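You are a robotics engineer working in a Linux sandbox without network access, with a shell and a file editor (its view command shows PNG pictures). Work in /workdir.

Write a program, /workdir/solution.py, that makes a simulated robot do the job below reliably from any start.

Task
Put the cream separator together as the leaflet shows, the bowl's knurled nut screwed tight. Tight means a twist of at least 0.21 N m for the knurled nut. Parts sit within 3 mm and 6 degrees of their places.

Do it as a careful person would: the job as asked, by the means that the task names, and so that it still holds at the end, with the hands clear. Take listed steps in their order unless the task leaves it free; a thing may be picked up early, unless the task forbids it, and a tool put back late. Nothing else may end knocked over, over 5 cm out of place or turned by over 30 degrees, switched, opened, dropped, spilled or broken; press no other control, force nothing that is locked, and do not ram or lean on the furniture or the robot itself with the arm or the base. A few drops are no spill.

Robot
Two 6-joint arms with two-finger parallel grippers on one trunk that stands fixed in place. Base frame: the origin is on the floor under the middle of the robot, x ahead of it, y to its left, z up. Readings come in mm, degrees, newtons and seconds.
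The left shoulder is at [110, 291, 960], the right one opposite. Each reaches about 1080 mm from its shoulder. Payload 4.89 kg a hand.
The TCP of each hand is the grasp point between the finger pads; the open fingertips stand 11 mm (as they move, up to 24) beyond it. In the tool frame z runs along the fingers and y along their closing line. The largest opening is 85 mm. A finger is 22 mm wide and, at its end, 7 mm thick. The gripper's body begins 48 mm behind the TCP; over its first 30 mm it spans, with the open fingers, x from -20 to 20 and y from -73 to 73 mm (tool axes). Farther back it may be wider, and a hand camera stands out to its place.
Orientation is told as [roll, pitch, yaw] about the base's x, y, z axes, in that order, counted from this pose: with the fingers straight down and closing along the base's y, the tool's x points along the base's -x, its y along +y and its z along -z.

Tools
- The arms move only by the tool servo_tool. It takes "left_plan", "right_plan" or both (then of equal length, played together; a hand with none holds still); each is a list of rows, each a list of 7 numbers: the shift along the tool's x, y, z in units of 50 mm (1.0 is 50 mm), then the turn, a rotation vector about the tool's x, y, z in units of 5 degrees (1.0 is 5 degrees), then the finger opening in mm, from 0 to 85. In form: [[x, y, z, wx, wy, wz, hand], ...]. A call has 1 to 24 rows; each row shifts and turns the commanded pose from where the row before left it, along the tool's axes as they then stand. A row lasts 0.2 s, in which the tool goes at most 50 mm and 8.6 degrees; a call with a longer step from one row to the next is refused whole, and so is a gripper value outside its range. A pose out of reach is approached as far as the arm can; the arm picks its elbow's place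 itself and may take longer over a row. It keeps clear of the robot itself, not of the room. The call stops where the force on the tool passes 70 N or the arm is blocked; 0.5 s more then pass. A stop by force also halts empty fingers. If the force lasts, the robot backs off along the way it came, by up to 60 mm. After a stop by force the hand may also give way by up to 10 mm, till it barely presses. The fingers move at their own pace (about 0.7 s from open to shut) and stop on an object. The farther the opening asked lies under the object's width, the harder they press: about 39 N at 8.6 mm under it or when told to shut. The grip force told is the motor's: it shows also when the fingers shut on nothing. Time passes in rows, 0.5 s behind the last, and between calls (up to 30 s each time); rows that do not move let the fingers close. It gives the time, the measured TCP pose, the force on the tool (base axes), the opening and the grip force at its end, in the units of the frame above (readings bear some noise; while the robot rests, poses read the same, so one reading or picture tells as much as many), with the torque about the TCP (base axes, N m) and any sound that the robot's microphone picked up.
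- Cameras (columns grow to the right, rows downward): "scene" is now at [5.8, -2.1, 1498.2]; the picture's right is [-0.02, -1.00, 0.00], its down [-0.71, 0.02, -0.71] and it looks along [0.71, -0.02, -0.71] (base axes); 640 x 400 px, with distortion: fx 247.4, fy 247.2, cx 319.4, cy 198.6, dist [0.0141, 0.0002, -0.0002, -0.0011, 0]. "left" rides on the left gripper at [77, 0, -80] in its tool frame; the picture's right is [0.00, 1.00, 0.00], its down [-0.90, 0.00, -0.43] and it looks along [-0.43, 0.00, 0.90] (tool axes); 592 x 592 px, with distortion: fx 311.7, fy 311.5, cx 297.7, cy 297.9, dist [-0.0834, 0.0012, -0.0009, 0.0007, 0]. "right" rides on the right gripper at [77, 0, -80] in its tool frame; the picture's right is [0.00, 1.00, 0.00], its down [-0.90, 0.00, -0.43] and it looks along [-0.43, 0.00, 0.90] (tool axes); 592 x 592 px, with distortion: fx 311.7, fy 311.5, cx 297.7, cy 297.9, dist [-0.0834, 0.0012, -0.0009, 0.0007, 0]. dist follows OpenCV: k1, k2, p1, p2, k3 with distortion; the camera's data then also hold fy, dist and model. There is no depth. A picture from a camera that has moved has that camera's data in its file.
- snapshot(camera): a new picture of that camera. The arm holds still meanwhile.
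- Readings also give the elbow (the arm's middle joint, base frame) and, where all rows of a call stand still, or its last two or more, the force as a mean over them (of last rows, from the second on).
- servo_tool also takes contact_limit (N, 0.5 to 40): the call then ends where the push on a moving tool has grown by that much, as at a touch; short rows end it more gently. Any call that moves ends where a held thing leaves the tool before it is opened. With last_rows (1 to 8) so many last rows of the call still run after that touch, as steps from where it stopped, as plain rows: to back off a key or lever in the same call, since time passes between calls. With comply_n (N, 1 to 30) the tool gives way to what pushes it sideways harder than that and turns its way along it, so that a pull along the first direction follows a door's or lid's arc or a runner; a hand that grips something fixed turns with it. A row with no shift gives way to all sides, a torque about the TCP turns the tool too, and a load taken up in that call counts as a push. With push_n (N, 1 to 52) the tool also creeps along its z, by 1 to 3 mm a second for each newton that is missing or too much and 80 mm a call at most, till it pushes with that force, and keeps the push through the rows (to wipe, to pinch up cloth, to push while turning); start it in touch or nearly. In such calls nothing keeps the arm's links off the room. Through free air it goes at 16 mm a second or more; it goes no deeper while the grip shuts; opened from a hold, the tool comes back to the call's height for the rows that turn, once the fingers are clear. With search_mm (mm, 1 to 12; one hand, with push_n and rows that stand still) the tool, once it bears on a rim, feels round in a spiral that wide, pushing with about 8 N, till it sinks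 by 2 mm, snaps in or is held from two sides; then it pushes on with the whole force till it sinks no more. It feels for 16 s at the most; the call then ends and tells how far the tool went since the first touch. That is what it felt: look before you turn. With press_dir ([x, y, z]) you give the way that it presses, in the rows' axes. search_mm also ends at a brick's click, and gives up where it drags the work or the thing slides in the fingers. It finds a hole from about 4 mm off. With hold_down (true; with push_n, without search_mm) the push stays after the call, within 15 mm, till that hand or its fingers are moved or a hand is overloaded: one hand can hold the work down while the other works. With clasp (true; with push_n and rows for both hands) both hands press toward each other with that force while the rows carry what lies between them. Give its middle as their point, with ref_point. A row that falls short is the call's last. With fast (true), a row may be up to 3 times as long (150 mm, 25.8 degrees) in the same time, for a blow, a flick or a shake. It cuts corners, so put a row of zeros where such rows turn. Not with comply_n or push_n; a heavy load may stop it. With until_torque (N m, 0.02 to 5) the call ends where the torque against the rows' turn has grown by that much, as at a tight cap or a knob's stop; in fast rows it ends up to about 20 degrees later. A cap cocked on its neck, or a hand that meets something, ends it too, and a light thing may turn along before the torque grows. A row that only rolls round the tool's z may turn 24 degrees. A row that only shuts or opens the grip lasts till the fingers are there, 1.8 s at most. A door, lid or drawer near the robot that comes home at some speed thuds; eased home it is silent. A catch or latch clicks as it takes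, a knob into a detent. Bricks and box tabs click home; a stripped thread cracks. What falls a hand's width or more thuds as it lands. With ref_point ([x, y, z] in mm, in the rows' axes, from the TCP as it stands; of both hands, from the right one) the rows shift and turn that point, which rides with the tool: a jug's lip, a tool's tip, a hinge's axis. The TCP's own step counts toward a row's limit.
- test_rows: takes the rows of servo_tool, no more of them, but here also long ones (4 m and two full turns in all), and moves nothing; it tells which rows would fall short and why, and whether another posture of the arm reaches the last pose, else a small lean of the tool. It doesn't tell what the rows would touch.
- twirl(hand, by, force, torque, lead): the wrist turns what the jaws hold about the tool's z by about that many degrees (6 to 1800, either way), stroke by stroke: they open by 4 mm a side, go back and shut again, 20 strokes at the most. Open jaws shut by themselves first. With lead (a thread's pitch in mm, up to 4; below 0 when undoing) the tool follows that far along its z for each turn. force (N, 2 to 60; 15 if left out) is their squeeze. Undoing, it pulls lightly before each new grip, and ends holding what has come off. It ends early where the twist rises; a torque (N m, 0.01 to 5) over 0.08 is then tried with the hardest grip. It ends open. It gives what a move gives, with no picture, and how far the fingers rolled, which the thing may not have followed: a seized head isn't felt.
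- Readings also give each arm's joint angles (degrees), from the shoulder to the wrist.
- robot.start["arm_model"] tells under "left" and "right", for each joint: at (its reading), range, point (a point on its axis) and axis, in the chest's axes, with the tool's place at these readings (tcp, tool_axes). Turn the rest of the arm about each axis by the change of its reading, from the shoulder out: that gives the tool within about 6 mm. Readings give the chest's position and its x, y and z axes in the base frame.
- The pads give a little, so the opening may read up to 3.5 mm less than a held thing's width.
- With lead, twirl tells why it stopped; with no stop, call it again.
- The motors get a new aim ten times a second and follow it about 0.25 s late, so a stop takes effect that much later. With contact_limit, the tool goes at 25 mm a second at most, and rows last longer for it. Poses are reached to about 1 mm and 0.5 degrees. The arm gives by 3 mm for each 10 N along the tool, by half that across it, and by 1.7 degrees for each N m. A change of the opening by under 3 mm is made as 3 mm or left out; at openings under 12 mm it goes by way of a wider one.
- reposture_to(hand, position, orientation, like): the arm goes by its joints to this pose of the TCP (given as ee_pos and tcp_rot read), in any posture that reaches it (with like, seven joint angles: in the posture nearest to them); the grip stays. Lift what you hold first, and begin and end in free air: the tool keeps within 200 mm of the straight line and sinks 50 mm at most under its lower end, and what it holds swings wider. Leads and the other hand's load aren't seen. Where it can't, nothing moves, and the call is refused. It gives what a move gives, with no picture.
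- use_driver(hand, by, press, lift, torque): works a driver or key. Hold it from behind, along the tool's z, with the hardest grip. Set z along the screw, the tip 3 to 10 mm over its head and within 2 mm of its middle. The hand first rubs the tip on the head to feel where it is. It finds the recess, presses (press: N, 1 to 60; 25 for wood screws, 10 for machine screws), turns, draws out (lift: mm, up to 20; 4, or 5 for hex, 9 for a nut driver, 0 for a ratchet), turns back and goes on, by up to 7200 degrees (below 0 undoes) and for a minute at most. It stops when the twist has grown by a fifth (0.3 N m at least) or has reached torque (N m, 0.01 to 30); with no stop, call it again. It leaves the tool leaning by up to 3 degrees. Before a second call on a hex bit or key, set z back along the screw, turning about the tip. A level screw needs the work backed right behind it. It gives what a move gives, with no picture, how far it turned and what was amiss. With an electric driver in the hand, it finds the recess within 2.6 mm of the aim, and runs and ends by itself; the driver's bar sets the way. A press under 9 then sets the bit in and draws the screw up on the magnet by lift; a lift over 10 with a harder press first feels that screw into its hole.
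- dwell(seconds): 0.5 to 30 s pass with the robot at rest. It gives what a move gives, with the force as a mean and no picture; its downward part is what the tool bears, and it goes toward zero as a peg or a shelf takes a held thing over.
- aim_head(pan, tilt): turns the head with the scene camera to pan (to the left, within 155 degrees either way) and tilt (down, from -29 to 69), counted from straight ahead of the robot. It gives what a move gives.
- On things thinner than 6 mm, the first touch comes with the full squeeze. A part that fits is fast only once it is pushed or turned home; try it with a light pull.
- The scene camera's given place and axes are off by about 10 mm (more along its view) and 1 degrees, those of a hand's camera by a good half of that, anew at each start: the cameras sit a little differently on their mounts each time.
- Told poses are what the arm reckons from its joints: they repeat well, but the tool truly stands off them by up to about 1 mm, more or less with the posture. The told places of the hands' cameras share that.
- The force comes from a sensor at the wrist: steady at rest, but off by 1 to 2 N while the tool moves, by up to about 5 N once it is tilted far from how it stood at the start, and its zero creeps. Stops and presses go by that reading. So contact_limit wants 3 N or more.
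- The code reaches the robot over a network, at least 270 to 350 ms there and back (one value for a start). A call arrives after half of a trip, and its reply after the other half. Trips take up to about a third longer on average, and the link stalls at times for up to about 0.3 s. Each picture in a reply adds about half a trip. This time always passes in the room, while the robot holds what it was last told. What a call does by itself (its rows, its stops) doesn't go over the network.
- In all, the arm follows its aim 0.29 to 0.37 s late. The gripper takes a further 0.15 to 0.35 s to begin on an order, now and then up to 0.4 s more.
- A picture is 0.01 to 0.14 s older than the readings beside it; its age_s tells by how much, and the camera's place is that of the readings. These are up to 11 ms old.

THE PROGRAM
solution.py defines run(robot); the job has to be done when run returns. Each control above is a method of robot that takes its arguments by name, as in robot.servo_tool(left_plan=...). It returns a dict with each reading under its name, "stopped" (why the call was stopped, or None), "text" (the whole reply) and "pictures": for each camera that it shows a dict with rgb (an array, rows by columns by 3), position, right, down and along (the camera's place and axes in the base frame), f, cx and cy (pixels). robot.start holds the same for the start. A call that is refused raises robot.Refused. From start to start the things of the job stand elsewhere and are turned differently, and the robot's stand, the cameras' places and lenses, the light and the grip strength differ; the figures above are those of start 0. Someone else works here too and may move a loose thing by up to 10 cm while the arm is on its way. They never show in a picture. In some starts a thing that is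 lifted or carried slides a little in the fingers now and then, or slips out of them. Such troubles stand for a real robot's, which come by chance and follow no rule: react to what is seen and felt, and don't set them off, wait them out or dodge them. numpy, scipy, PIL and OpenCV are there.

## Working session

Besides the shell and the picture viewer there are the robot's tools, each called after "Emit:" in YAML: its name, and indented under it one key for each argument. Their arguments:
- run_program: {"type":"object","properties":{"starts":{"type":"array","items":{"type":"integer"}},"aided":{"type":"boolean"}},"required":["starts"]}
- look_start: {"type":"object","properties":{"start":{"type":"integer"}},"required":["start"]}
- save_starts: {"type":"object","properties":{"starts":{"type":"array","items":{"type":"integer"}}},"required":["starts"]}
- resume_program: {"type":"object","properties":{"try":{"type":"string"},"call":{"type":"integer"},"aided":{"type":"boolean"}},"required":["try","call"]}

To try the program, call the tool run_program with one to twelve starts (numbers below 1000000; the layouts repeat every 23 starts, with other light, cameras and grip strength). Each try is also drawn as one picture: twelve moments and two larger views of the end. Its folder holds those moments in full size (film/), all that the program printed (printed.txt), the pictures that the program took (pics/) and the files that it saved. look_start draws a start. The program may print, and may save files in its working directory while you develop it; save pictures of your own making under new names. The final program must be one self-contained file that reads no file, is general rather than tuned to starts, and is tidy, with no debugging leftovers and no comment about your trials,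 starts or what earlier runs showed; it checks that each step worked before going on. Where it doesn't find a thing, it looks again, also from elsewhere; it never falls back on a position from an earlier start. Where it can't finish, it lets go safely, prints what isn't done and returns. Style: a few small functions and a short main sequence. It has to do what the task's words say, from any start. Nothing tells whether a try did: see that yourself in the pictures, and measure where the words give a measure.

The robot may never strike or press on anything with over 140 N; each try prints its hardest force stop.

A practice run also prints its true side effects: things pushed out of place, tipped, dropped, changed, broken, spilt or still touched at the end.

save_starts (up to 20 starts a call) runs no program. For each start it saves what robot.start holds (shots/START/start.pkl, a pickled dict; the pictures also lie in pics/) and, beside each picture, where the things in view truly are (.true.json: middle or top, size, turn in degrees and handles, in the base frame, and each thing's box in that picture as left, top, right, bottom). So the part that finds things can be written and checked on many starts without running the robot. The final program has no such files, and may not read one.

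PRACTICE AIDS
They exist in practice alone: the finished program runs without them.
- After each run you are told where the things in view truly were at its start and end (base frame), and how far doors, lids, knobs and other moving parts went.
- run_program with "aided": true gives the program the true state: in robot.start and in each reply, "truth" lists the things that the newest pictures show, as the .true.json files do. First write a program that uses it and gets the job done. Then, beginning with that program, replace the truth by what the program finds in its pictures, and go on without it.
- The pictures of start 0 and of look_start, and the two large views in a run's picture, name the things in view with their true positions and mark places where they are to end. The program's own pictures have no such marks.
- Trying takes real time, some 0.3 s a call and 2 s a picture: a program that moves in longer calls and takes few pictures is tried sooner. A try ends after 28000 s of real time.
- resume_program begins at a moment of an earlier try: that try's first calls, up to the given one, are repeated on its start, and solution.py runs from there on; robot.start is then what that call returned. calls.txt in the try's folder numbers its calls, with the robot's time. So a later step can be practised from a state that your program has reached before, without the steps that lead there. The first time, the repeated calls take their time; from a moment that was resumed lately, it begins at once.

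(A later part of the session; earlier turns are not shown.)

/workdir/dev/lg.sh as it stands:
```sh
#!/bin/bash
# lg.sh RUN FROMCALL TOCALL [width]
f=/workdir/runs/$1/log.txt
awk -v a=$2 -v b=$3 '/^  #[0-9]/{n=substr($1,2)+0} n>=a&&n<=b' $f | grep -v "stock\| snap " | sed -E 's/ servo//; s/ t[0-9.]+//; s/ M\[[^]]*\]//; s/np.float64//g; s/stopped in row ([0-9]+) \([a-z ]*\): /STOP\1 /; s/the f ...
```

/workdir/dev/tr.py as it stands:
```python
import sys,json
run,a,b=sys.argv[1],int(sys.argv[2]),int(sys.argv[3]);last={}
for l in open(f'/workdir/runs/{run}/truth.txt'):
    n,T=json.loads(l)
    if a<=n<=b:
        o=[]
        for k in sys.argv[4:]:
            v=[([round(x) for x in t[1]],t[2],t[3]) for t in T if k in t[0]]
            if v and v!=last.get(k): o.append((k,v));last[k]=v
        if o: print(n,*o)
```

```bash
cd /workdir; cp solution_026.py solution.py; for s in 3 5 19 8 16; do echo "== $s"; grep -E "^(sits|=== |MISHAP|TRUE|put |plan |located|FOUND|nudge|DROP|draw)" runs/030_start$s/log.txt | sed -E 's/([0-9]\.[0-9])[0-9]+/\1/g' | cut -c1-170 | tail -n +2 | head -64; done
```

```text
== 3
plan tap peg left 89 117.5 [-12.2 -19.7   -0.  ] -> 62.1 [-12.2 -19.7    0.  ] [895.   535.2 746.0] 89 cost 42 11.5
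=== make_way tap peg state at call 53
plan skim milk spout right 0 -3.9 [ 0.  0. -0.] -> 39.9 [0. 0. 0.] [799.9 -50.3 817.2 ] 0 cost 2 4.5
DROP skim milk spout 0.7 [789.7 -87.2 935.1]
MISHAP the hand lost its load or did not get through
located skim milk spout [ 842.2 -422.0  806.5] 114 [ 836.4 -388.6  821.3] 0.4 0.6 0.3
FOUND skim milk spout [([842.2, -422.1, 806.5], 114)] cpu 23
TRUE [([919.0, -456.0, 777.0], 0, 173.0)]
=== found state at call 81
plan skim milk spout right 114 10.2 [38.6  5.8 -0.  ] -> -180.0 [-60.   0.  -0.] [ 800.   -329.5  764.0] 15 cost 65 18.5
MISHAP the skim milk spout did not come up
FOUND skim milk spout [([879.7, -451.1, 777.0], 0)] cpu 5
TRUE [([919.0, -456.0, 777.0], 0, 173.0)]
=== found state at call 97
plan skim milk spout right 0 -56.7 [0. 0. 0.] -> 39.9 [ 0.  0. -0.] [799.9 -50.3 817.2 ] 0 cost 4 4.5
put skim milk spout [800.2 -50.2 817.4] over seat 0.1 short -4 [-1.  -0.1  1.2]
sits skim milk spout [0.3 0.1 0.4] [-0.0  0.0 -0.0] 0.9 1.0 0.9
=== build_up skim milk spout state at call 121
plan cream spout right 0 39.8 [  0. -30.  -0.] -> -50.0 [ -0. -30.  -0.] [800.2 -50.2 873.1 ] 0 cost 37 4.8
DROP cream spout 0.7 [ 901.5 -146.7  936.9]
MISHAP the hand lost its load or did not get through
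located cream spout [ 968.8 -101.6  802.0] 90 [945.6 -92.3 802.1] 0.7 0.8 0.9
FOUND cream spout [([968.9, -101.7, 802.1], 90)] cpu 24
TRUE [([955.0, -135.0, 787.0], 90, -112.0)]
=== found state at call 152
sits skim milk spout [0.0 0.0 0.1] [-0.0 -0.0 -0.  ] 0.9 1.0 1.0
plan cream spout right 90 68.1 [  0.1 -19.7  -0.  ] -> -180.0 [-50.  -0.   0.] [ 880.   -296.0  783.2] 40 cost 93 18.5
FOUND cream spout [([884.3, -305.6, 765.0], 0)] cpu 3
TRUE [([923.0, -300.0, 765.0], 0, 8.0)]
=== found state at call 176
plan cream spout right 0 47.9 [0. 0. 0.] -> -50.0 [0. 0. 0.] [800.3 -50.1 873.1 ] 0 cost 8 4.8
put cream spout [800.2 -49.7 874.6] over seat 1.5 short -4 [-1.3 -0.5  1.7]
sits cream spout [0.5 0.7  0.4] [-0.1 -0.0 -0.  ] 0.8 0.9 0.8
=== build_up cream spout state at call 218
plan float chamber right 0 -10.0 [0. 0. 0.] -> 29.9 [ 0.  0. -0.] [800.8 -49.4 916.  ] 0 cost 0 59.2
put float chamber [800.3 -49.4 916.1] over seat 0.2 short -4 [-0.5 -0.3  1.6]
sits float chamber [-0.4 -0.5  0.0] [-0.0  0.0  0.0] 0.9 1.0 1.0
=== build_up float chamber state at call 236
plan float left 0 -20.0 [  0. -18.   0.] -> -30.0 [  0. -18.   0.] [800.4 -49.9 927.  ] 0 cost 18 12.8
put float [799.2 -50.4 927.0] over seat 0.0 short -4 [0.5 0.2 0.7]
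sits float [-0.7 -0.7 -1.7] [ 1.0  0.2 -0.  ] 0.4 1.0 0.5
=== build_up float state at call 257
plan milk tank right 0 19.9 [-13.  -0.   0.] -> 39.9 [-13.  -0.  -0.] [800.4 -49.9 951.  ] 0 cost 2 7.5
DROP milk tank 0.4 [ 897.9 -304.2   923.4]
MISHAP the hand lost its load or did not get through
located milk tank [ 897.1 -318.9  803.2] 44 [ 913.2 -351.1  766.5] 0.7 0.8 1.0
FOUND milk tank [([897.1, -319.0, 803.2], 44)] cpu 44
TRUE [([897.0, -319.0, 803.0], 44, -77.0)]
=== found state at call 279
sits float chamber [-0.6 -0.2  0.2] [-0.0  0.0 -0.  ] 0.9 1.0 1.0
sits float [-0.3 -0.0 -0.2] [ 0.3  1.0 -0.  ] 0.6 1.0 0.7
=== nested float state at call 284
plan milk tank right 44 136.3 [ 0.9  -2.4 -0.  ] -> 40.3 [-14.4 -44.1  -0.  ] [799.7 -50.2 951.  ] 0 cost 10 7.5
put milk tank [799.3  -50.7  953.8] over seat 2.7 short -4 [-2.2  0.6 -2.5]
put milk tank [803.0 -56.5 954.8] over seat -4.3 short -4 [-3.1  0.1 -2.5]
sits milk tank [ 4.4 -2.4  0.2] [-0.0 -0.0  1.5 ] 0.8 1.0 0.8
sits milk tank [ 4.   -2.5  0.4] [ 0.0 -0.0  0.2] 0.8 1.0 0.8
sits milk tank [ 3.9 -2.6  0.8] [ 0.2  0.2 -1.9] 0.6 1.0 0.8
MISHAP the milk tank does not sit right
plan milk tank right 0 8.0 [13.2  0.1  0.  ] -> -1.0e-14 [13. -0. -0.] [ 880. -320.  740.] 0 cost 1 7.5
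sits float chamber [ 2.8 -3.3 -0.9] [-1.8  3.7  0.2] 0.6 0.9 1.0
sits float chamber [ 3.7 -3.0 -0.0] [-0.0  0.1  2.7] 0.8 1.0 1.0
sits float chamber [ 3.7 -3.2  0.2] [-0.0  0.1 -0.6] 0.8 1.0 1.0
MISHAP the float chamber does not sit right
== 5
plan tap peg right 89 44.5 [ 0. -5. -0.] -> 29.9 [ 0. -5.  0.] [ 975.2 -145.    746.0] 89 cost 14 11.5
=== make_way tap peg state at call 53
plan skim milk spout right 0 -142.3 [0. 0. 0.] -> 39.9 [ 0.  0. -0.] [749.7 -49.8 817.2 ] 0 cost 11 4.5
put skim milk spout [750.1 -49.9 817.3] over seat -0.0 short -4 [ 0.3 -0.2  0.6]
sits skim milk spout [0.5 0.2 0.0] [ 0.0 -0.1  -0.  ] 0.9 1.0 0.9
=== build_up skim milk spout state at call 78
plan cream spout right 0 13.6 [ 0.  0. -0.] -> -130.0 [0. 0. 0.] [750.2 -49.5 873.1 ] 0 cost 10 4.8
DROP cream spout 0.8 [ 751.3 -101.2  936.4]
MISHAP the hand lost its load or did not get through
located cream spout [ 734.9 -168.9  802.5] 90 [ 733.4  -144.0  802.5] 0.6 0.7 1.0
FOUND cream spout [([734.9, -169.0, 802.5], 90)] cpu 24
TRUE [([773.0, -168.0, 787.0], 90, 3.0)]
=== found state at call 107
sits skim milk spout [-0.4  2.6  0.1] [ 0.0 -0.0 -0.3] 0.9 1.0 1.0
sits skim milk spout [-0.2  2.1 -0.0] [ 0.1 -0.2 -0.0] 0.7 1.0 1.0
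plan cream spout right 90 -109.4 [-45.4  49.2  -0.  ] -> 164.9 [ -0. -30.  -0.] [750.0 -47.4  873.1 ] 0 cost 88 4.8
put cream spout [749.5 -48.7 876.9] over seat 4.0 short -4 [-0.6  0.2  1.2]
put cream spout [749.1 -46.6 871.9] over seat -2.0 short -4 [-0.5 -0.1  1.7]
sits cream spout [ 0.4 -1.3 -0.4] [ 0.3  0.0 -8.0] 0.6 0.7 1.0
=== build_up cream spout state at call 161
plan float chamber right 0 -9.9 [ 0.  0. -0.] -> 29.9 [ 0.  0. -0.] [750.4 -48.7 916.  ] 0 cost 0 59.2
DROP float chamber 0.2 [ 757.2 -393.3   886.7 ]
MISHAP the hand lost its load or did not get through
FOUND float chamber [([755.8, -422.2, 763.6], 0)] cpu 2
TRUE [([757.0, -423.0, 763.0], 0, 87.0)]
=== found state at call 182
sits cream spout [ 0.6 -0.4  0.7] [-0.1  0.1 -0.  ] 0.8 1.0 0.9
plan float chamber right 0 20.0 [ 0.  0. -0.] -> 29.9 [0. 0. 0.] [751.0 -49.2 916.  ] 0 cost 1 59.2
put float chamber [750.4 -49.3 915.9] over seat -0.0 short -4 [ 0.5 -1.7  1.2]
sits float chamber [-0.6 -0.0 -0.2] [-0.0 -0.0 -0.  ] 0.9 1.0 1.0
=== build_up float chamber state at call 203
plan float right 0 19.9 [  0. -12.   0.] -> 29.9 [ -0. -12.   0.] [750.4 -49.2 927.  ] 0 cost 13 12.8
DROP float 0.3 [938.6 -90.4 939.7]
MISHAP the hand lost its load or did not get through
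located float [936.5 -87.8 763.2 ] 99 [949.4 -78.7 765.7] 0.4 0.9 1.0
FOUND float [([936.6, -87.8, 763.2], 99)] cpu 8
TRUE [([938.0, -89.0, 762.0], 97, -118.0)]
=== found state at call 223
sits float chamber [-0.1  0.1 -0.3 ] [-0.0 -0.0 -0.  ] 0.9 1.0 1.0
plan float right 99 -144.6 [-0.4  19.2  0.  ] -> 9.9 [  0. -60.  -0.] [ 874.6 -320.9  757.9] 20 cost 38 12.8
FOUND float [([880.5, -318.2, 756.0], 0)] cpu 2
TRUE [([881.0, -319.0, 756.0], 0, 167.0)]
=== found state at call 246
plan float right 0 -9.9 [ 0.  0. -0.] -> 29.9 [0. 0. 0.] [750.2 -49.1 927.  ] 0 cost 1 12.8
put float [750.1 -49.5 926.8] over seat -0.2 short -4 [ 0.7 -0.4  0.1]
sits float [-0.1 -0.4 -0.4] [-0.1   0.6  0.  ] 0.7 1.0 0.7
=== build_up float state at call 265
plan milk tank right 0 9.9 [-13.  -0.   0.] -> 29.9 [-13.  -0.   0.] [750.2 -49.1 951.  ] 0 cost 1 7.5
put milk tank [749.   -49.7 950.9] over seat -0.8 short -4 [ 0.3 -0.9 -3.2]
sits milk tank [-1.5 -0.5 -0.3] [-0.1 -0.0 -0.  ] 0.9 1.0 0.9
=== build_up milk tank state at call 292
plan tap peg right 89 -150.0 [ 0. 35.  0.] -> -0.0 [ -0.   -54.4  -0.  ] [748.7 -49.7 967.  ] 0 cost 25 37.4
DROP tap peg 0.2 [ 907.3  -159.4  906.7]
MISHAP the hand lost its load or did not get through
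FOUND tap peg [([908.9, -163.1, 746.7], 89)] cpu 2
TRUE [([911.0, -164.0, 747.0], 89, 122.0)]
=== found state at call 314
sits milk tank [ 0.2 -1.9  3.4] [-10.0  10.4   0.4] 0.1 0.3 0.8
sits milk tank [-0.7 -1.3 -0.0] [-2.3  5.0 -1.9] 0.0 0.3 0.8
sits milk tank [-0.2 -0.4  2.0] [-6.5  6.2  0.4] 0.0 0.3 0.8
MISHAP the milk tank does not sit right
located milk tank [747.2  105.9 826.9] 129 [736.0  67.5 859.2] 0.1 0.3 1.0
located milk tank [1280.6   218.6  725.2] 101 [1267.1  267.2  735.5] 0.2 0.9 0.9
located milk tank [753.8 111.7 815.4] 132 [737.2  77.4 849.9] 0.1 0.2 1.0
== 19
plan tap peg left 89 56.1 [12. -0.  0.] -> -90.0 [12.  0.  0.] [760.   549.9 746.0] 89 cost 60 11.5
=== make_way tap peg state at call 53
plan skim milk spout left 0 -55.6 [ 0.  0. -0.] -> 119.6 [ 0.  0. -0.] [749.9  -0.0 817.2 ] 0 cost 10 4.5
DROP skim milk spout 0.1 [ 663.8 -172.7  848.1 ]
MISHAP the hand lost its load or did not get through
FOUND skim milk spout [([629.0, -201.0, 777.0], 0)] cpu 4
TRUE [([621.0, -240.0, 777.0], 0, 79.0)]
=== found state at call 75
plan skim milk spout left 0 -81.3 [ 0.  0. -0.] -> 109.6 [0. 0. 0.] [749.9  -0.0 817.2 ] 0 cost 11 4.5
put skim milk spout [749.4  -0.7 816.3] over seat -1.0 short -4 [-0.5 -0.2  1.4]
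sits skim milk spout [ 0.2 -0.4  0.3] [ 0.1 -0.0 -0.  ] 0.9 1.0 0.9
=== build_up skim milk spout state at call 101
plan cream spout right 0 31.6 [ 0.  0. -0.] -> 29.6 [ 0.  0. -0.] [750.1  -0.4 873.1 ] 0 cost 1 4.8
MISHAP the cream spout did not come up
FOUND cream spout [([777.2, -204.3, 765.0], 0)] cpu 2
TRUE [([778.0, -245.0, 765.0], 0, -89.0)]
=== found state at call 120
sits skim milk spout [-0.5   0.5  0.0] [-0.0 -0.0  0.  ] 0.9 1.0 1.0
plan cream spout right 0 0.4 [0. 0. 0.] -> -0.3 [0. 0. 0.] [749.6   0.0 873.1 ] 0 cost 4 4.8
DROP cream spout 0.6 [ 763.6 -101.2  936.2]
MISHAP the hand lost its load or did not get through
FOUND cream spout [([786.4, -189.4, 765.0], 0)] cpu 2
TRUE [([796.0, -229.0, 765.0], 0, -77.0)]
=== found state at call 142
sits skim milk spout [ 0.0 -0.0  0.2] [-0.0  0.0 -0.  ] 0.9 1.0 1.0
plan cream spout right 0 62.9 [ 0.  0. -0.] -> 49.6 [0. 0. 0.] [749.6  -0.0 873.1 ] 0 cost 4 4.8
put cream spout [749.2  -0.1 873.6] over seat 0.4 short -4 [1.  0.6 2.1]
sits cream spout [-0.6  0.3  0.1] [ 0.0 -0.1  0.0] 0.8 0.8 0.9
=== build_up cream spout state at call 171
plan float chamber right 0 -1.1e-14 [0. 0. 0.] -> 29.6 [0. 0. 0.] [749.0   0.2 916.  ] 0 cost 0 59.2
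put float chamber [749.6  -0.3 916.1] over seat 0.2 short -4 [1.3 0.3 1.6]
sits float chamber [ 0.2 -0.5 -0.0] [-0.0  0.1 -0.  ] 0.8 1.0 1.0
=== build_up float chamber state at call 189
plan float right 0 10.0 [ -0. -12.  -0.] -> 29.6 [ -0. -12.  -0.] [749.2  -0.3 927.  ] 0 cost 12 12.8
put float [750.1  -0.6 927.2] over seat 0.3 short -4 [1.9 0.2 1.1]
sits float [ 0.3 -0.6 -0.4] [-0.4  1.2  0.  ] 0.5 0.8 0.6
=== build_up float state at call 210
plan milk tank right 0 3.1e-15 [-13.   0.   0.] -> 39.6 [-13.  -0.   0.] [749.2  -0.3 951.  ] 0 cost 0 7.5
put milk tank [749.9  -0.5  950.7] over seat -0.2 short -4 [ 1.8  1.3 -1.5]
sits milk tank [ 0.8 -0.6  0.1] [-0.0 -0.0 -0.0] 0.9 1.0 0.9
=== build_up milk tank state at call 236
plan tap peg left 89 -90.0 [-0. 35. -0.] -> -0.3 [  0.   -54.4   0.  ] [750.1  -1.0 967.  ] 0 cost 20 37.4
DROP tap peg 0.7 [ 732.8  117.2 1040.7]
MISHAP the hand lost its load or did not get through
FOUND tap peg [([863.0, 60.9, 746.7], 89)] cpu 2
TRUE [([863.0, 61.0, 747.0], 89, -159.0)]
=== found state at call 258
sits milk tank [ 0.0 -0.0  0.3] [-0.1 -0.    0.7] 0.8 1.0 0.8
plan tap peg left 89 -69.3 [  0. -20.   0.] -> -60.0 [  0. -20.  -0.] [ 695.   -215.2  746.0] 89 cost 17 11.5
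MISHAP the hand lost its load or met something on its way down
sits milk tank [-4.   -4.0  0.8] [-0.1 -0.0  5.0] 0.8 1.0 0.9
sits milk tank [-3.9  -4.2   0.3] [-0.1 -0.0  1.3] 0.8 1.0 0.9
sits milk tank [-3.8 -4.2  0.5] [-0.0 -0.0  2.0] 0.8 1.0 0.9
MISHAP the milk tank does not sit right
plan milk tank right 0 21.7 [12.9 -0.0  0.  ] -> 4.4e-15 [13.  0.  0.] [ 880. -200.  740.] 0 cost 1 7.5
sits float chamber [-3.2 -4.6 -0.  ] [-0.0 -0.0 -2.9] 0.9 1.0 1.0
sits float chamber [-3.1 -4.6 -0.0] [-0.1  0.0  2.2] 0.8 1.0 1.0
sits float chamber [-3.1 -4.8  0.3] [-0.0  0.1 -0.3] 0.8 1.0 1.0
MISHAP the float chamber does not sit right
plan float right 0 49.6 [ 0. -6.  0.] -> 30.0 [-0. -6. -0.] [ 640. -200.  740.] 0 cost 28 12.8
plan float chamber right 0 -0.6 [-0.0  0.1  0.  ] -> 9.9 [-0.  0. -0.] [ 720. -320.  740.] 0 cost 2 59.2
sits cream spout [0.8 1.1 0.4] [-0.2  0.1  0.  ] 0.8 1.0 1.0
plan float chamber right 0 9.9 [0. 0. 0.] -> 29.6 [ 0.  0. -0.] [749.8   1.4 916.  ] 0 cost 0 59.2
put float chamber [750.0   0.1 916.1] over seat 0.2 short -4 [1.3 1.  2. ]
== 8
plan tap peg left 89 109.7 [ -0. -10.  -0.] -> 30.0 [ -0. -10.  -0.] [935.2 415.   746.0] 89 cost 13 11.5
=== make_way tap peg state at call 52
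plan skim milk spout right 0 -158.9 [ 0.  0. -0.] -> 29.9 [0. 0. 0.] [ 750.5 -100.    817.2 ] 0 cost 11 4.5
DROP skim milk spout 0.1 [ 660.3 -294.0  842.1]
MISHAP the hand lost its load or did not get through
FOUND skim milk spout [([708.3, -316.8, 777.0], 0)] cpu 4
TRUE [([691.0, -352.0, 777.0], 0, 65.0)]
=== found state at call 74
plan skim milk spout right 0 14.2 [0. 0. 0.] -> -140.0 [ 0.  0. -0.] [ 750.5 -100.    817.2 ] 0 cost 11 4.5
put skim milk spout [ 750.4 -100.4  816.5 ] over seat -0.2 short -4 [0.1 0.4 0.3]
sits skim milk spout [-0.4  0.1  0.0] [0.0 0.0 0.  ] 0.9 1.0 0.9
=== build_up skim milk spout state at call 100
plan cream spout right 0 -37.0 [ 0.  0. -0.] -> 29.9 [0. 0. 0.] [750.1  -99.8 873.1 ] 0 cost 4 4.8
DROP cream spout 0.3 [ 945.0 -236.4  880.9]
MISHAP the hand lost its load or did not get through
FOUND cream spout [([985.4, -307.4, 765.0], 0)] cpu 3
TRUE [([945.0, -313.0, 765.0], 0, -172.0)]
=== found state at call 125
sits skim milk spout [0.3 0.1 0.3] [ 0.1  -0.1 -0.  ] 0.8 1.0 1.0
plan cream spout right 0 48.3 [0. 0. 0.] -> 129.9 [ 0.  0. -0.] [750.4 -99.7 873.1 ] 0 cost 10 4.8
put cream spout [750.5 -99.9 873.9] over seat 0.6 short -4 [0.6 0.2 0.3]
sits cream spout [ 0.6  0.1  -0.0] [ 0.2  0.0 -0.  ] 0.8 1.0 0.9
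=== build_up cream spout state at call 154
plan float chamber right 0 -9.9 [ 0.  0. -0.] -> 19.9 [0. 0. 0.] [751.0 -99.6 916.  ] 0 cost 1 59.2
put float chamber [750.7 -99.8  916.0] over seat 0.0 short -4 [-0.2  0.4  1.3]
sits float chamber [-0.1 -0.0  0.1] [-0.0 -0.0 -0.0] 0.8 1.0 1.0
=== build_up float chamber state at call 172
plan float right 0 30.0 [ 0.  0. -0.] -> 19.9 [0. 0. 0.] [750.8 -99.7  927.  ] 0 cost 1 12.8
put float [ 750.1 -100.    926.3] over seat -0.7 short -4 [0.1 0.3 0.8]
sits float [-0.3 -0.1 -1.7] [0.1 0.9 0.  ] 0.5 1.0 0.7
=== build_up float state at call 192
plan milk tank right 0 -30.0 [13.  0.  0.] -> 19.9 [13.  0.  0.] [750.8 -99.7  951.  ] 0 cost 1 7.5
DROP milk tank 0.8 [ 794.9 -176.0 1034.2]
MISHAP the hand lost its load or did not get through
FOUND milk tank [([811.1, -272.1, 791.4], 0)] cpu 3
TRUE [([811.0, -272.0, 791.0], 0, -169.0)]
=== found state at call 212
sits float chamber [0.7 0.6 2.3] [ 1.5  0.2 -0.0] 0.6 0.9 1.0
sits float [-0.8  0.6  3.0] [-0.7 -1.9 -0.0] 0.2 1.0 0.7
sits float [0.2 1.3 1.6] [-0.3 -2.2 -0.  ] 0.2 1.0 0.7
sits float [-0.1  1.4   1.7] [ 1.5  -1.3  0.0] 0.3 0.8 0.7
MISHAP the float does not sit right
located float [749.5 -99.7 956.2] 167 [746.1 -98.2 971.7] 0.3 0.2 1.0
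located float [764.2 -95.1 952.5] 130 [ 753.6 -101.5  962.7] 0.3 0.3 1.0
FOUND float [] cpu 20
TRUE [([749.0, -97.0, 947.0], 5, -25.0)]
=== found state at call 247
sits float chamber [-0.1  0.1  2.2] [ 1.6  0.3 -0.0] 0.6 1.0 1.0
sits float [-0.7  0.5  3.5 ] [-0.5 -2.2  -0.  ] 0.3 1.0 0.7
sits float [0.2 0.3 7.2] [ 1.7 -1.5 -0.0] 0.2 1.0 0.8
sits float [-0.1  1.1  1.8 ] [ 1.2 -1.2  0.  ] 0.3 0.8 0.7
=== nested float state at call 257
plan milk tank right 0 9.5e-15 [13.  0.  0.] -> 19.9 [13.  0.  0.] [751.4  -98.9 951.  ] 0 cost 0 7.5
draw out [ 30.6 -25.7   3.  ]
put milk tank [750.9 -99.9 957.0] over seat 6.0 short -4 [ 0.3  0.1 -1.7]
put milk tank [ 752.1  -103.8   949.2] over seat -3.5 short -4 [ 0.5 -1.   1.6]
sits milk tank [-2.5  0.2  3.1] [ 4.9 -3.9   4.7] 0.7 1.0 0.9
sits milk tank [-2.5  0.2  3.3] [ 4.9 -3.6 -0.3] 0.8 1.0 0.9
sits milk tank [-2.6  0.3   3.1] [ 5.0 -3.6 -1.2] 0.8 1.0 0.9
MISHAP the milk tank does not sit right
plan milk tank right 6 18.1 [-9.4 -5.1  0.  ] -> 59.9 [-13.  -0.   0.] [ 880. -360.  740.] 0 cost 14 7.5
FOUND milk tank [([877.4, -361.5, 791.4], 0)] cpu 4
TRUE [([877.0, -361.0, 791.0], 0, -107.0)]
=== found state at call 314
== 16
plan cream spout right 0 32.2 [ -0. -30.   0.] -> -50.0 [ -0. -30.   0.] [ 880. -240.  740.] 0 cost 64 4.8
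=== make_way cream spout state at call 54
plan tap peg left 89 -22.1 [-0.  0. -0.] -> 29.9 [ 0. -0. -0.] [975.2 415.   746.0] 89 cost 4 11.5
=== make_way tap peg state at call 72
plan skim milk spout right 0 15.8 [ 0.  0. -0.] -> 29.9 [ 0.  0. -0.] [799.9 -50.2 817.2 ] 0 cost 0 4.5
DROP skim milk spout 0.6 [ 786.3 -131.6  914.6]
MISHAP the hand lost its load or did not get through
FOUND skim milk spout [([766.3, -199.9, 777.0], 0)] cpu 4
TRUE [([804.0, -189.0, 777.0], 0, -164.0)]
=== found state at call 93
plan skim milk spout right 0 -33.7 [ 0.  0. -0.] -> 39.9 [0. 0. 0.] [799.9 -50.2 817.2 ] 0 cost 4 4.5
put skim milk spout [799.5 -50.6 816.8] over seat -0.2 short -4 [-1.1  0.3  1.2]
sits skim milk spout [0.5 0.6 0.6] [-0.0  0.1  0.  ] 0.9 1.0 0.9
=== build_up skim milk spout state at call 115
plan cream spout right 0 59.9 [0. 0. 0.] -> -30.0 [0. 0. 0.] [800.4 -49.6 873.1 ] 0 cost 7 4.8
plan cream spout right 0 93.6 [ 0.  0. -0.] -> -0.0 [0. 0. 0.] [800.4 -49.6 873.1 ] 0 cost 7 4.8
DROP cream spout 0.8 [814.5 -78.7 936.8]
MISHAP the hand lost its load or did not get through
located cream spout [ 882.9 -143.8  809.0] 68 [ 860.0 -140.8   799.6] 0.1 0.3 1.0
located cream spout [899.5 -76.7 804.1] 67 [877.5 -70.1 794.3] 0.6 0.7 1.0
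FOUND cream spout [([899.6, -76.7, 804.1], 67)] cpu 48
TRUE [([895.0, -114.0, 789.0], 67, -97.0)]
=== found state at call 146
sits skim milk spout [-2.2  1.2   0.4 ] [ 0.0 -0.0 -0.0] 0.9 1.0 1.0
sits skim milk spout [-2.0  0.8  0.4] [-0.4 -0.3 -0.9] 0.8 1.0 1.0
plan cream spout right 67 85.2 [  4.3 -23.9  -0.  ] -> -180.0 [-50.  -0.   0.] [ 880.   -284.3  757.5] 10 cost 64 18.5
FOUND cream spout [([880.6, -292.3, 765.0], 0)] cpu 3
TRUE [([920.0, -288.0, 765.0], 0, 6.0)]
=== found state at call 173
plan cream spout right 0 25.9 [ 0.  0. -0.] -> -70.0 [0. 0. 0.] [798.4 -48.8  873.1 ] 0 cost 8 4.8
put cream spout [800.2 -50.2 874.0] over seat 0.8 short -4 [-0.3  1.1  0.4]
sits cream spout [ 1.6 -0.9  0.2] [ 0.    0.0 -0.  ] 0.8 0.9 0.9
=== build_up cream spout state at call 199
plan float chamber right 0 -10.0 [0. 0. 0.] -> 29.9 [0. 0. 0.] [800.1 -49.7 916.  ] 0 cost 0 59.2
put float chamber [799.5 -50.1 916.0] over seat 0.1 short -4 [-0.2  0.9  0.9]
sits float chamber [-0.4 -0.2  0.4] [-0.0  0.1  0.0] 0.9 1.0 1.0
=== build_up float chamber state at call 220
plan float right 0 30.0 [0. 0. 0.] -> 29.9 [0. 0. 0.] [799.6 -50.0 927.  ] 0 cost 0 12.8
put float [799.3 -50.2 926.8] over seat -0.1 short -4 [-0.6  0.3  1.1]
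sits float [ 0.   -0.1 -1.0] [-0.5  0.5 -0.  ] 0.6 1.0 0.7
=== build_up float state at call 239
plan milk tank right 0 -3.8e-15 [-13.   0.   0.] -> 39.9 [-13.   0.  -0.] [799.6 -50.0 951.  ] 0 cost 1 7.5
DROP milk tank 0.9 [ 816.3 -105.7 1035.0]
MISHAP the hand lost its load or did not get through
located milk tank [ 744.6 -205.7  802.3] 44 [ 771.4  -181.7  765.6] 0.7 0.8 0.9
FOUND milk tank [([744.7, -205.8, 802.3], 44)] cpu 36
TRUE [([744.0, -206.0, 803.0], 44, -13.0)]
=== found state at call 269
sits float chamber [-2.3  2.2  2.1] [7.0 4.8 0.0] 0.6 0.9 1.0
sits float chamber [-1.0  2.3  3.5] [ 8.0 -0.0 -0.4] 0.9 1.0 1.0
sits float chamber [-1.0  2.4  3.4] [ 8.0 -0.0 -0.4] 0.9 1.0 1.0
MISHAP the float chamber does not sit right
plan float right 0 69.9 [-0. -6. -0.] -> 50.0 [-0. -6. -0.] [680. 200. 740.] 0 cost 29 12.8
located float [827.6 -51.8 946.4] 92 [811.7 -49.8  946.8] 0.2 0.2 1.0
located float [805.1 -45.1  958.9] 137 [794.4 -42.8 970.6] 0.2 0.3 1.0
FOUND float [] cpu 27
TRUE [([800.0, -55.0, 946.0], 8, -99.0)]
=== found state at call 310
plan float chamber right 8 99.3 [-1.4   2.0 -0.  ] -> -3.3e-15 [-0. 10.  0.] [ 840. -400.  740.] 0 cost 7 59.2
FOUND float chamber [([840.1, -399.8, 763.6], 0)] cpu 3
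TRUE [([840.0, -399.0, 763.0], 0, 118.0)]
=== found state at call 328
located float [ 865.1 -414.5  781.8] 106 [ 850.2 -410.5  786.1] 0.2 0.1 1.0
FOUND float [] cpu 11
```

```bash
cd /workdir/dev; ./lg.sh 030_start5 292 316 230; python3 tr.py 030_start5 285 318 "milk tank" "tap peg"; echo; ./lg.sh 030_start19 262 282 230; python3 tr.py 030_start19 258 285 "milk tank" "float chamber"; tail -32 ../runs/030_start19/log.txt | cut -c1-230
```

```text
  pipe cream spout -90.0 by -0.7 0.79
=== build_up milk tank state at call 292
plan tap peg right 89 -150.0 [ 0. 35.  0.] -> -0.00 [ -0.   -54.41  -0.  ] [748.74 -49.75 967.  ] 0 cost 25 37.4
  #293 r [807.5,-195.8,1033.6] [-0.2,5.6,-22.9] F[-0.1,0.0,-0.2] w84.8 g0.0   
  #294 r [872.5,-204.5,959.1] [0.1,35.3,-150.0] F[-0.4,-0.7,-1.1] w84.8 g0.0   
  #295 r [871.9,-205.0,806.9] [-0.2,34.8,-150.2] F[0.5,-0.9,0.1] w84.8 g0.1 {cl: 10}  
spot tap peg [ 974.99 -145.    746.06] [-0.27  0.   -0.  ] 0.99 0.7 1.0
  #297 r [871.9,-205.0,806.9] [-0.2,34.8,-150.2] F[0.4,-1.1,0.4] w48.0 g0.1   
  #298 r [873.2,-205.0,766.3] [-0.2,34.8,-150.2] F[0.6,-1.1,-0.5] w48.0 g0.0 {cl: 5}  
  #299 r [873.1,-205.0,766.4] [0.7,35.0,-149.2] F[0.4,-1.1,0.9] w38.0 g35.7   
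  #300 r [872.6,-205.0,795.4] [0.7,35.0,-149.2] F[0.4,-0.6,-1.7] w38.0 g35.9   
hold tap peg [ 0.06  1.03 -1.14] [-0.67  1.08  0.53] 0.97 0.6 0.92
  #302 r [873.4,-205.0,912.0] [0.4,34.7,-149.4] F[0.5,-0.6,-1.0] w38.0 g35.8   
  #303 r [863.6,-195.7,931.6] [0.7,29.7,-140.1] F[0.7,-0.7,-0.9] w62.0 g0.0   ['heard: thud']
DROP tap peg 0.25 [ 907.3  -159.43  906.73]
  #304 r [863.7,-195.6,931.4] [0.7,29.7,-140.1] F[0.6,-0.6,-0.4] w26.0 g0.1   
MISHAP the hand lost its load or did not get through
  #305 l [501.5,477.3,1099.3] [-0.3,0.2,-0.3] F[-0.1,0.4,-0.5] w85.2 g0.1   
  #306 r [863.8,-195.9,991.7] [0.7,29.7,-140.1] F[0.4,-0.7,-0.7] w26.0 g0.1 {cl: 15}  
  #307 r [863.9,-196.0,991.5] [0.7,29.7,-140.1] F[0.8,-0.8,-0.9] w85.2 g0.0   
  #308 r [806.2,-171.7,1142.6] [0.1,-15.1,-82.9] F[0.6,-0.9,-0.7] w85.2 g0.0   
  #310 r [887.5,-165.5,1115.0] [0.1,-14.6,17.0] F[0.2,-0.8,-0.1] w85.2 g0.1   
  #312 r [902.9,-181.5,929.0] [-0.6,-15.1,117.5] F[0.0,-0.5,0.1] w85.2 g0.2   
  #313 r [901.0,-182.1,922.8] [0.1,-14.9,117.2] F[-0.3,-0.1,0.4] w85.2 g0.1 {cl: 10}  
FOUND tap peg [([908.9,-163.1,746.7],89)] cpu 2
TRUE [([911.0,-164.0,747.0],89,122.0)]
=== found state at call 314
  #315 r [751.8,-47.9,1104.2] [0.0,0.3,28.2] F[0.1,-0.4,-0.8] w85.2 g0.0   ['heard: thud']
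sits milk tank [ 0.22 -1.91  3.41] [-10.04  10.43   0.48] 0.16 0.38 0.86
288 ('milk tank', [([750, -50, 1002], 0, -138.0)]) ('tap peg', [([924, -176, 747], 89, -60.0)])
301 ('tap peg', [([924, -176, 775], 89, -59.0)])
309 ('tap peg', [([911, -164, 747], 89, 122.0)])
316 ('milk tank', [([402, 398, 73], 58, 156.0)])
318 ('milk tank', [([378, 285, 63], 44, 12.0)])

  #262 r [501.6,-481.4,1102.1] [0.0,-0.4,0.2] F[1.4,0.6,-0.2] w85.1 g0.0   
  #263 l [855.2,81.6,1087.2] [0.2,-20.0,-69.4] F[1.6,0.3,-0.5] w85.1 g0.1   
  #264 l [858.0,85.6,1037.2] [-0.2,-19.8,-69.4] F[4.8,4.0,4.7] w84.2 g0.0 {cl: 10} STOP4 touch
MISHAP the hand lost its load or met something on its way down
  #265 l [856.8,84.0,1093.7] [-0.3,-19.9,-69.2] F[1.7,-0.1,-1.2] w85.1 g0.0 {cl: 15}  
  #266 l [856.8,84.0,1093.7] [-0.3,-19.9,-69.2] F[1.7,0.1,-0.9] w85.1 g0.1   
  #267 r [501.8,-481.1,1102.2] [0.0,-0.3,0.2] F[1.4,0.7,0.5] w85.1 g0.0   
  #268 l [500.7,480.6,1115.1] [0.0,-0.1,0.1] F[0.8,0.2,-0.8] w85.1 g0.0   
  #269 r [499.7,-480.2,1114.0] [-0.1,0.1,0.2] F[1.4,-0.1,-0.6] w85.1 g0.0   
  #270 l [659.6,467.6,1113.5] [0.0,-0.1,0.1] F[0.0,-0.5,-0.5] w85.1 g0.0   
  #272 l [878.0,427.8,1112.1] [0.3,-19.6,-0.3] F[0.7,-0.8,-0.3] w85.1 g0.0   
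  #274 l [788.3,129.4,1115.3] [-0.2,-5.1,0.0] F[0.0,-0.5,-0.7] w85.1 g0.0   
  #276 l [500.5,480.1,1114.2] [0.2,-0.3,-0.2] F[0.0,-0.4,-0.2] w85.1 g0.0   
  #277 r [659.5,-411.1,1113.4] [0.2,-0.1,-0.3] F[0.8,0.4,0.6] w85.1 g0.1   
  #279 r [878.6,-371.0,1114.3] [-0.2,-19.9,0.3] F[3.4,0.2,-0.4] w85.1 g0.1   
  #281 r [789.3,-71.0,1113.5] [-0.1,-5.0,0.0] F[1.3,0.4,-0.1] w85.1 g0.0   
258 ('milk tank', [([751, -1, 1002], 0, 141.0)]) ('float chamber', [([750, -1, 939], 0, 131.0)])
271 ('milk tank', [([747, -6, 1002], 0, 139.0)]) ('float chamber', [([747, -6, 939], 0, 131.0)])
  File "solution.py", line 2019, in build_up
    persist(build_up, arms, bench, earlier)
    ~~~~~~~^^^^^^^^^^^^^^^^^^^^^^^^^^^^^^^^
  File "solution.py", line 2173, in persist
    _persist(step, arms, bench, *details); save_state(arms[0].robot, (arms, bench, _count[0] - 1), 'nested ' + details[0].shape.name); return
    ~~~~~~~~^^^^^^^^^^^^^^^^^^^^^^^^^^^^^
  File "solution.py", line 2036, in persist
    if step(arms, bench, *details):
       ~~~~^^^^^^^^^^^^^^^^^^^^^^^
  File "solution.py", line 2020, in build_up
    if not (bench.seated(seat.shape) or install(arms, bench, seat)):
                                        ~~~~~~~^^^^^^^^^^^^^^^^^^^
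  File "solution.py", line 1993, in install
    release(plan, max(seat.entry, seat.height + seat.shape.height))
    ~~~~~~~^^^^^^^^^^^^^^^^^^^^^^^^^^^^^^^^^^^^^^^^^^^^^^^^^^^^^^^^
  File "solution.py", line 2164, in release
    _release(plan, top)
    ~~~~~~~~^^^^^^^^^^^
  File "solution.py", line 1627, in release
    arm.grip(plan.grip.width + plan.grip.play)
    ~~~~~~~~^^^^^^^^^^^^^^^^^^^^^^^^^^^^^^^^^^
  File "solution.py", line 234, in grip
    self.send([[0] * 6] * 3)
    ~~~~~~~~~^^^^^^^^^^^^^^^
  File "solution.py", line 191, in send
    return self.read(self.robot.servo_tool(**{self.side + "_plan": plan}, **options))
                     ~~~~~~~~~~~~~~~~~~~~~^^^^^^^^^^^^^^^^^^^^^^^^^^^^^^^^^^^^^^^^^^
  File "solution.py", line 2085, in call
    if s.n > CAP[0]: raise RuntimeError('cap')
                     ^^^^^^^^^^^^^^^^^^^^^^^^^
RuntimeError: cap
```

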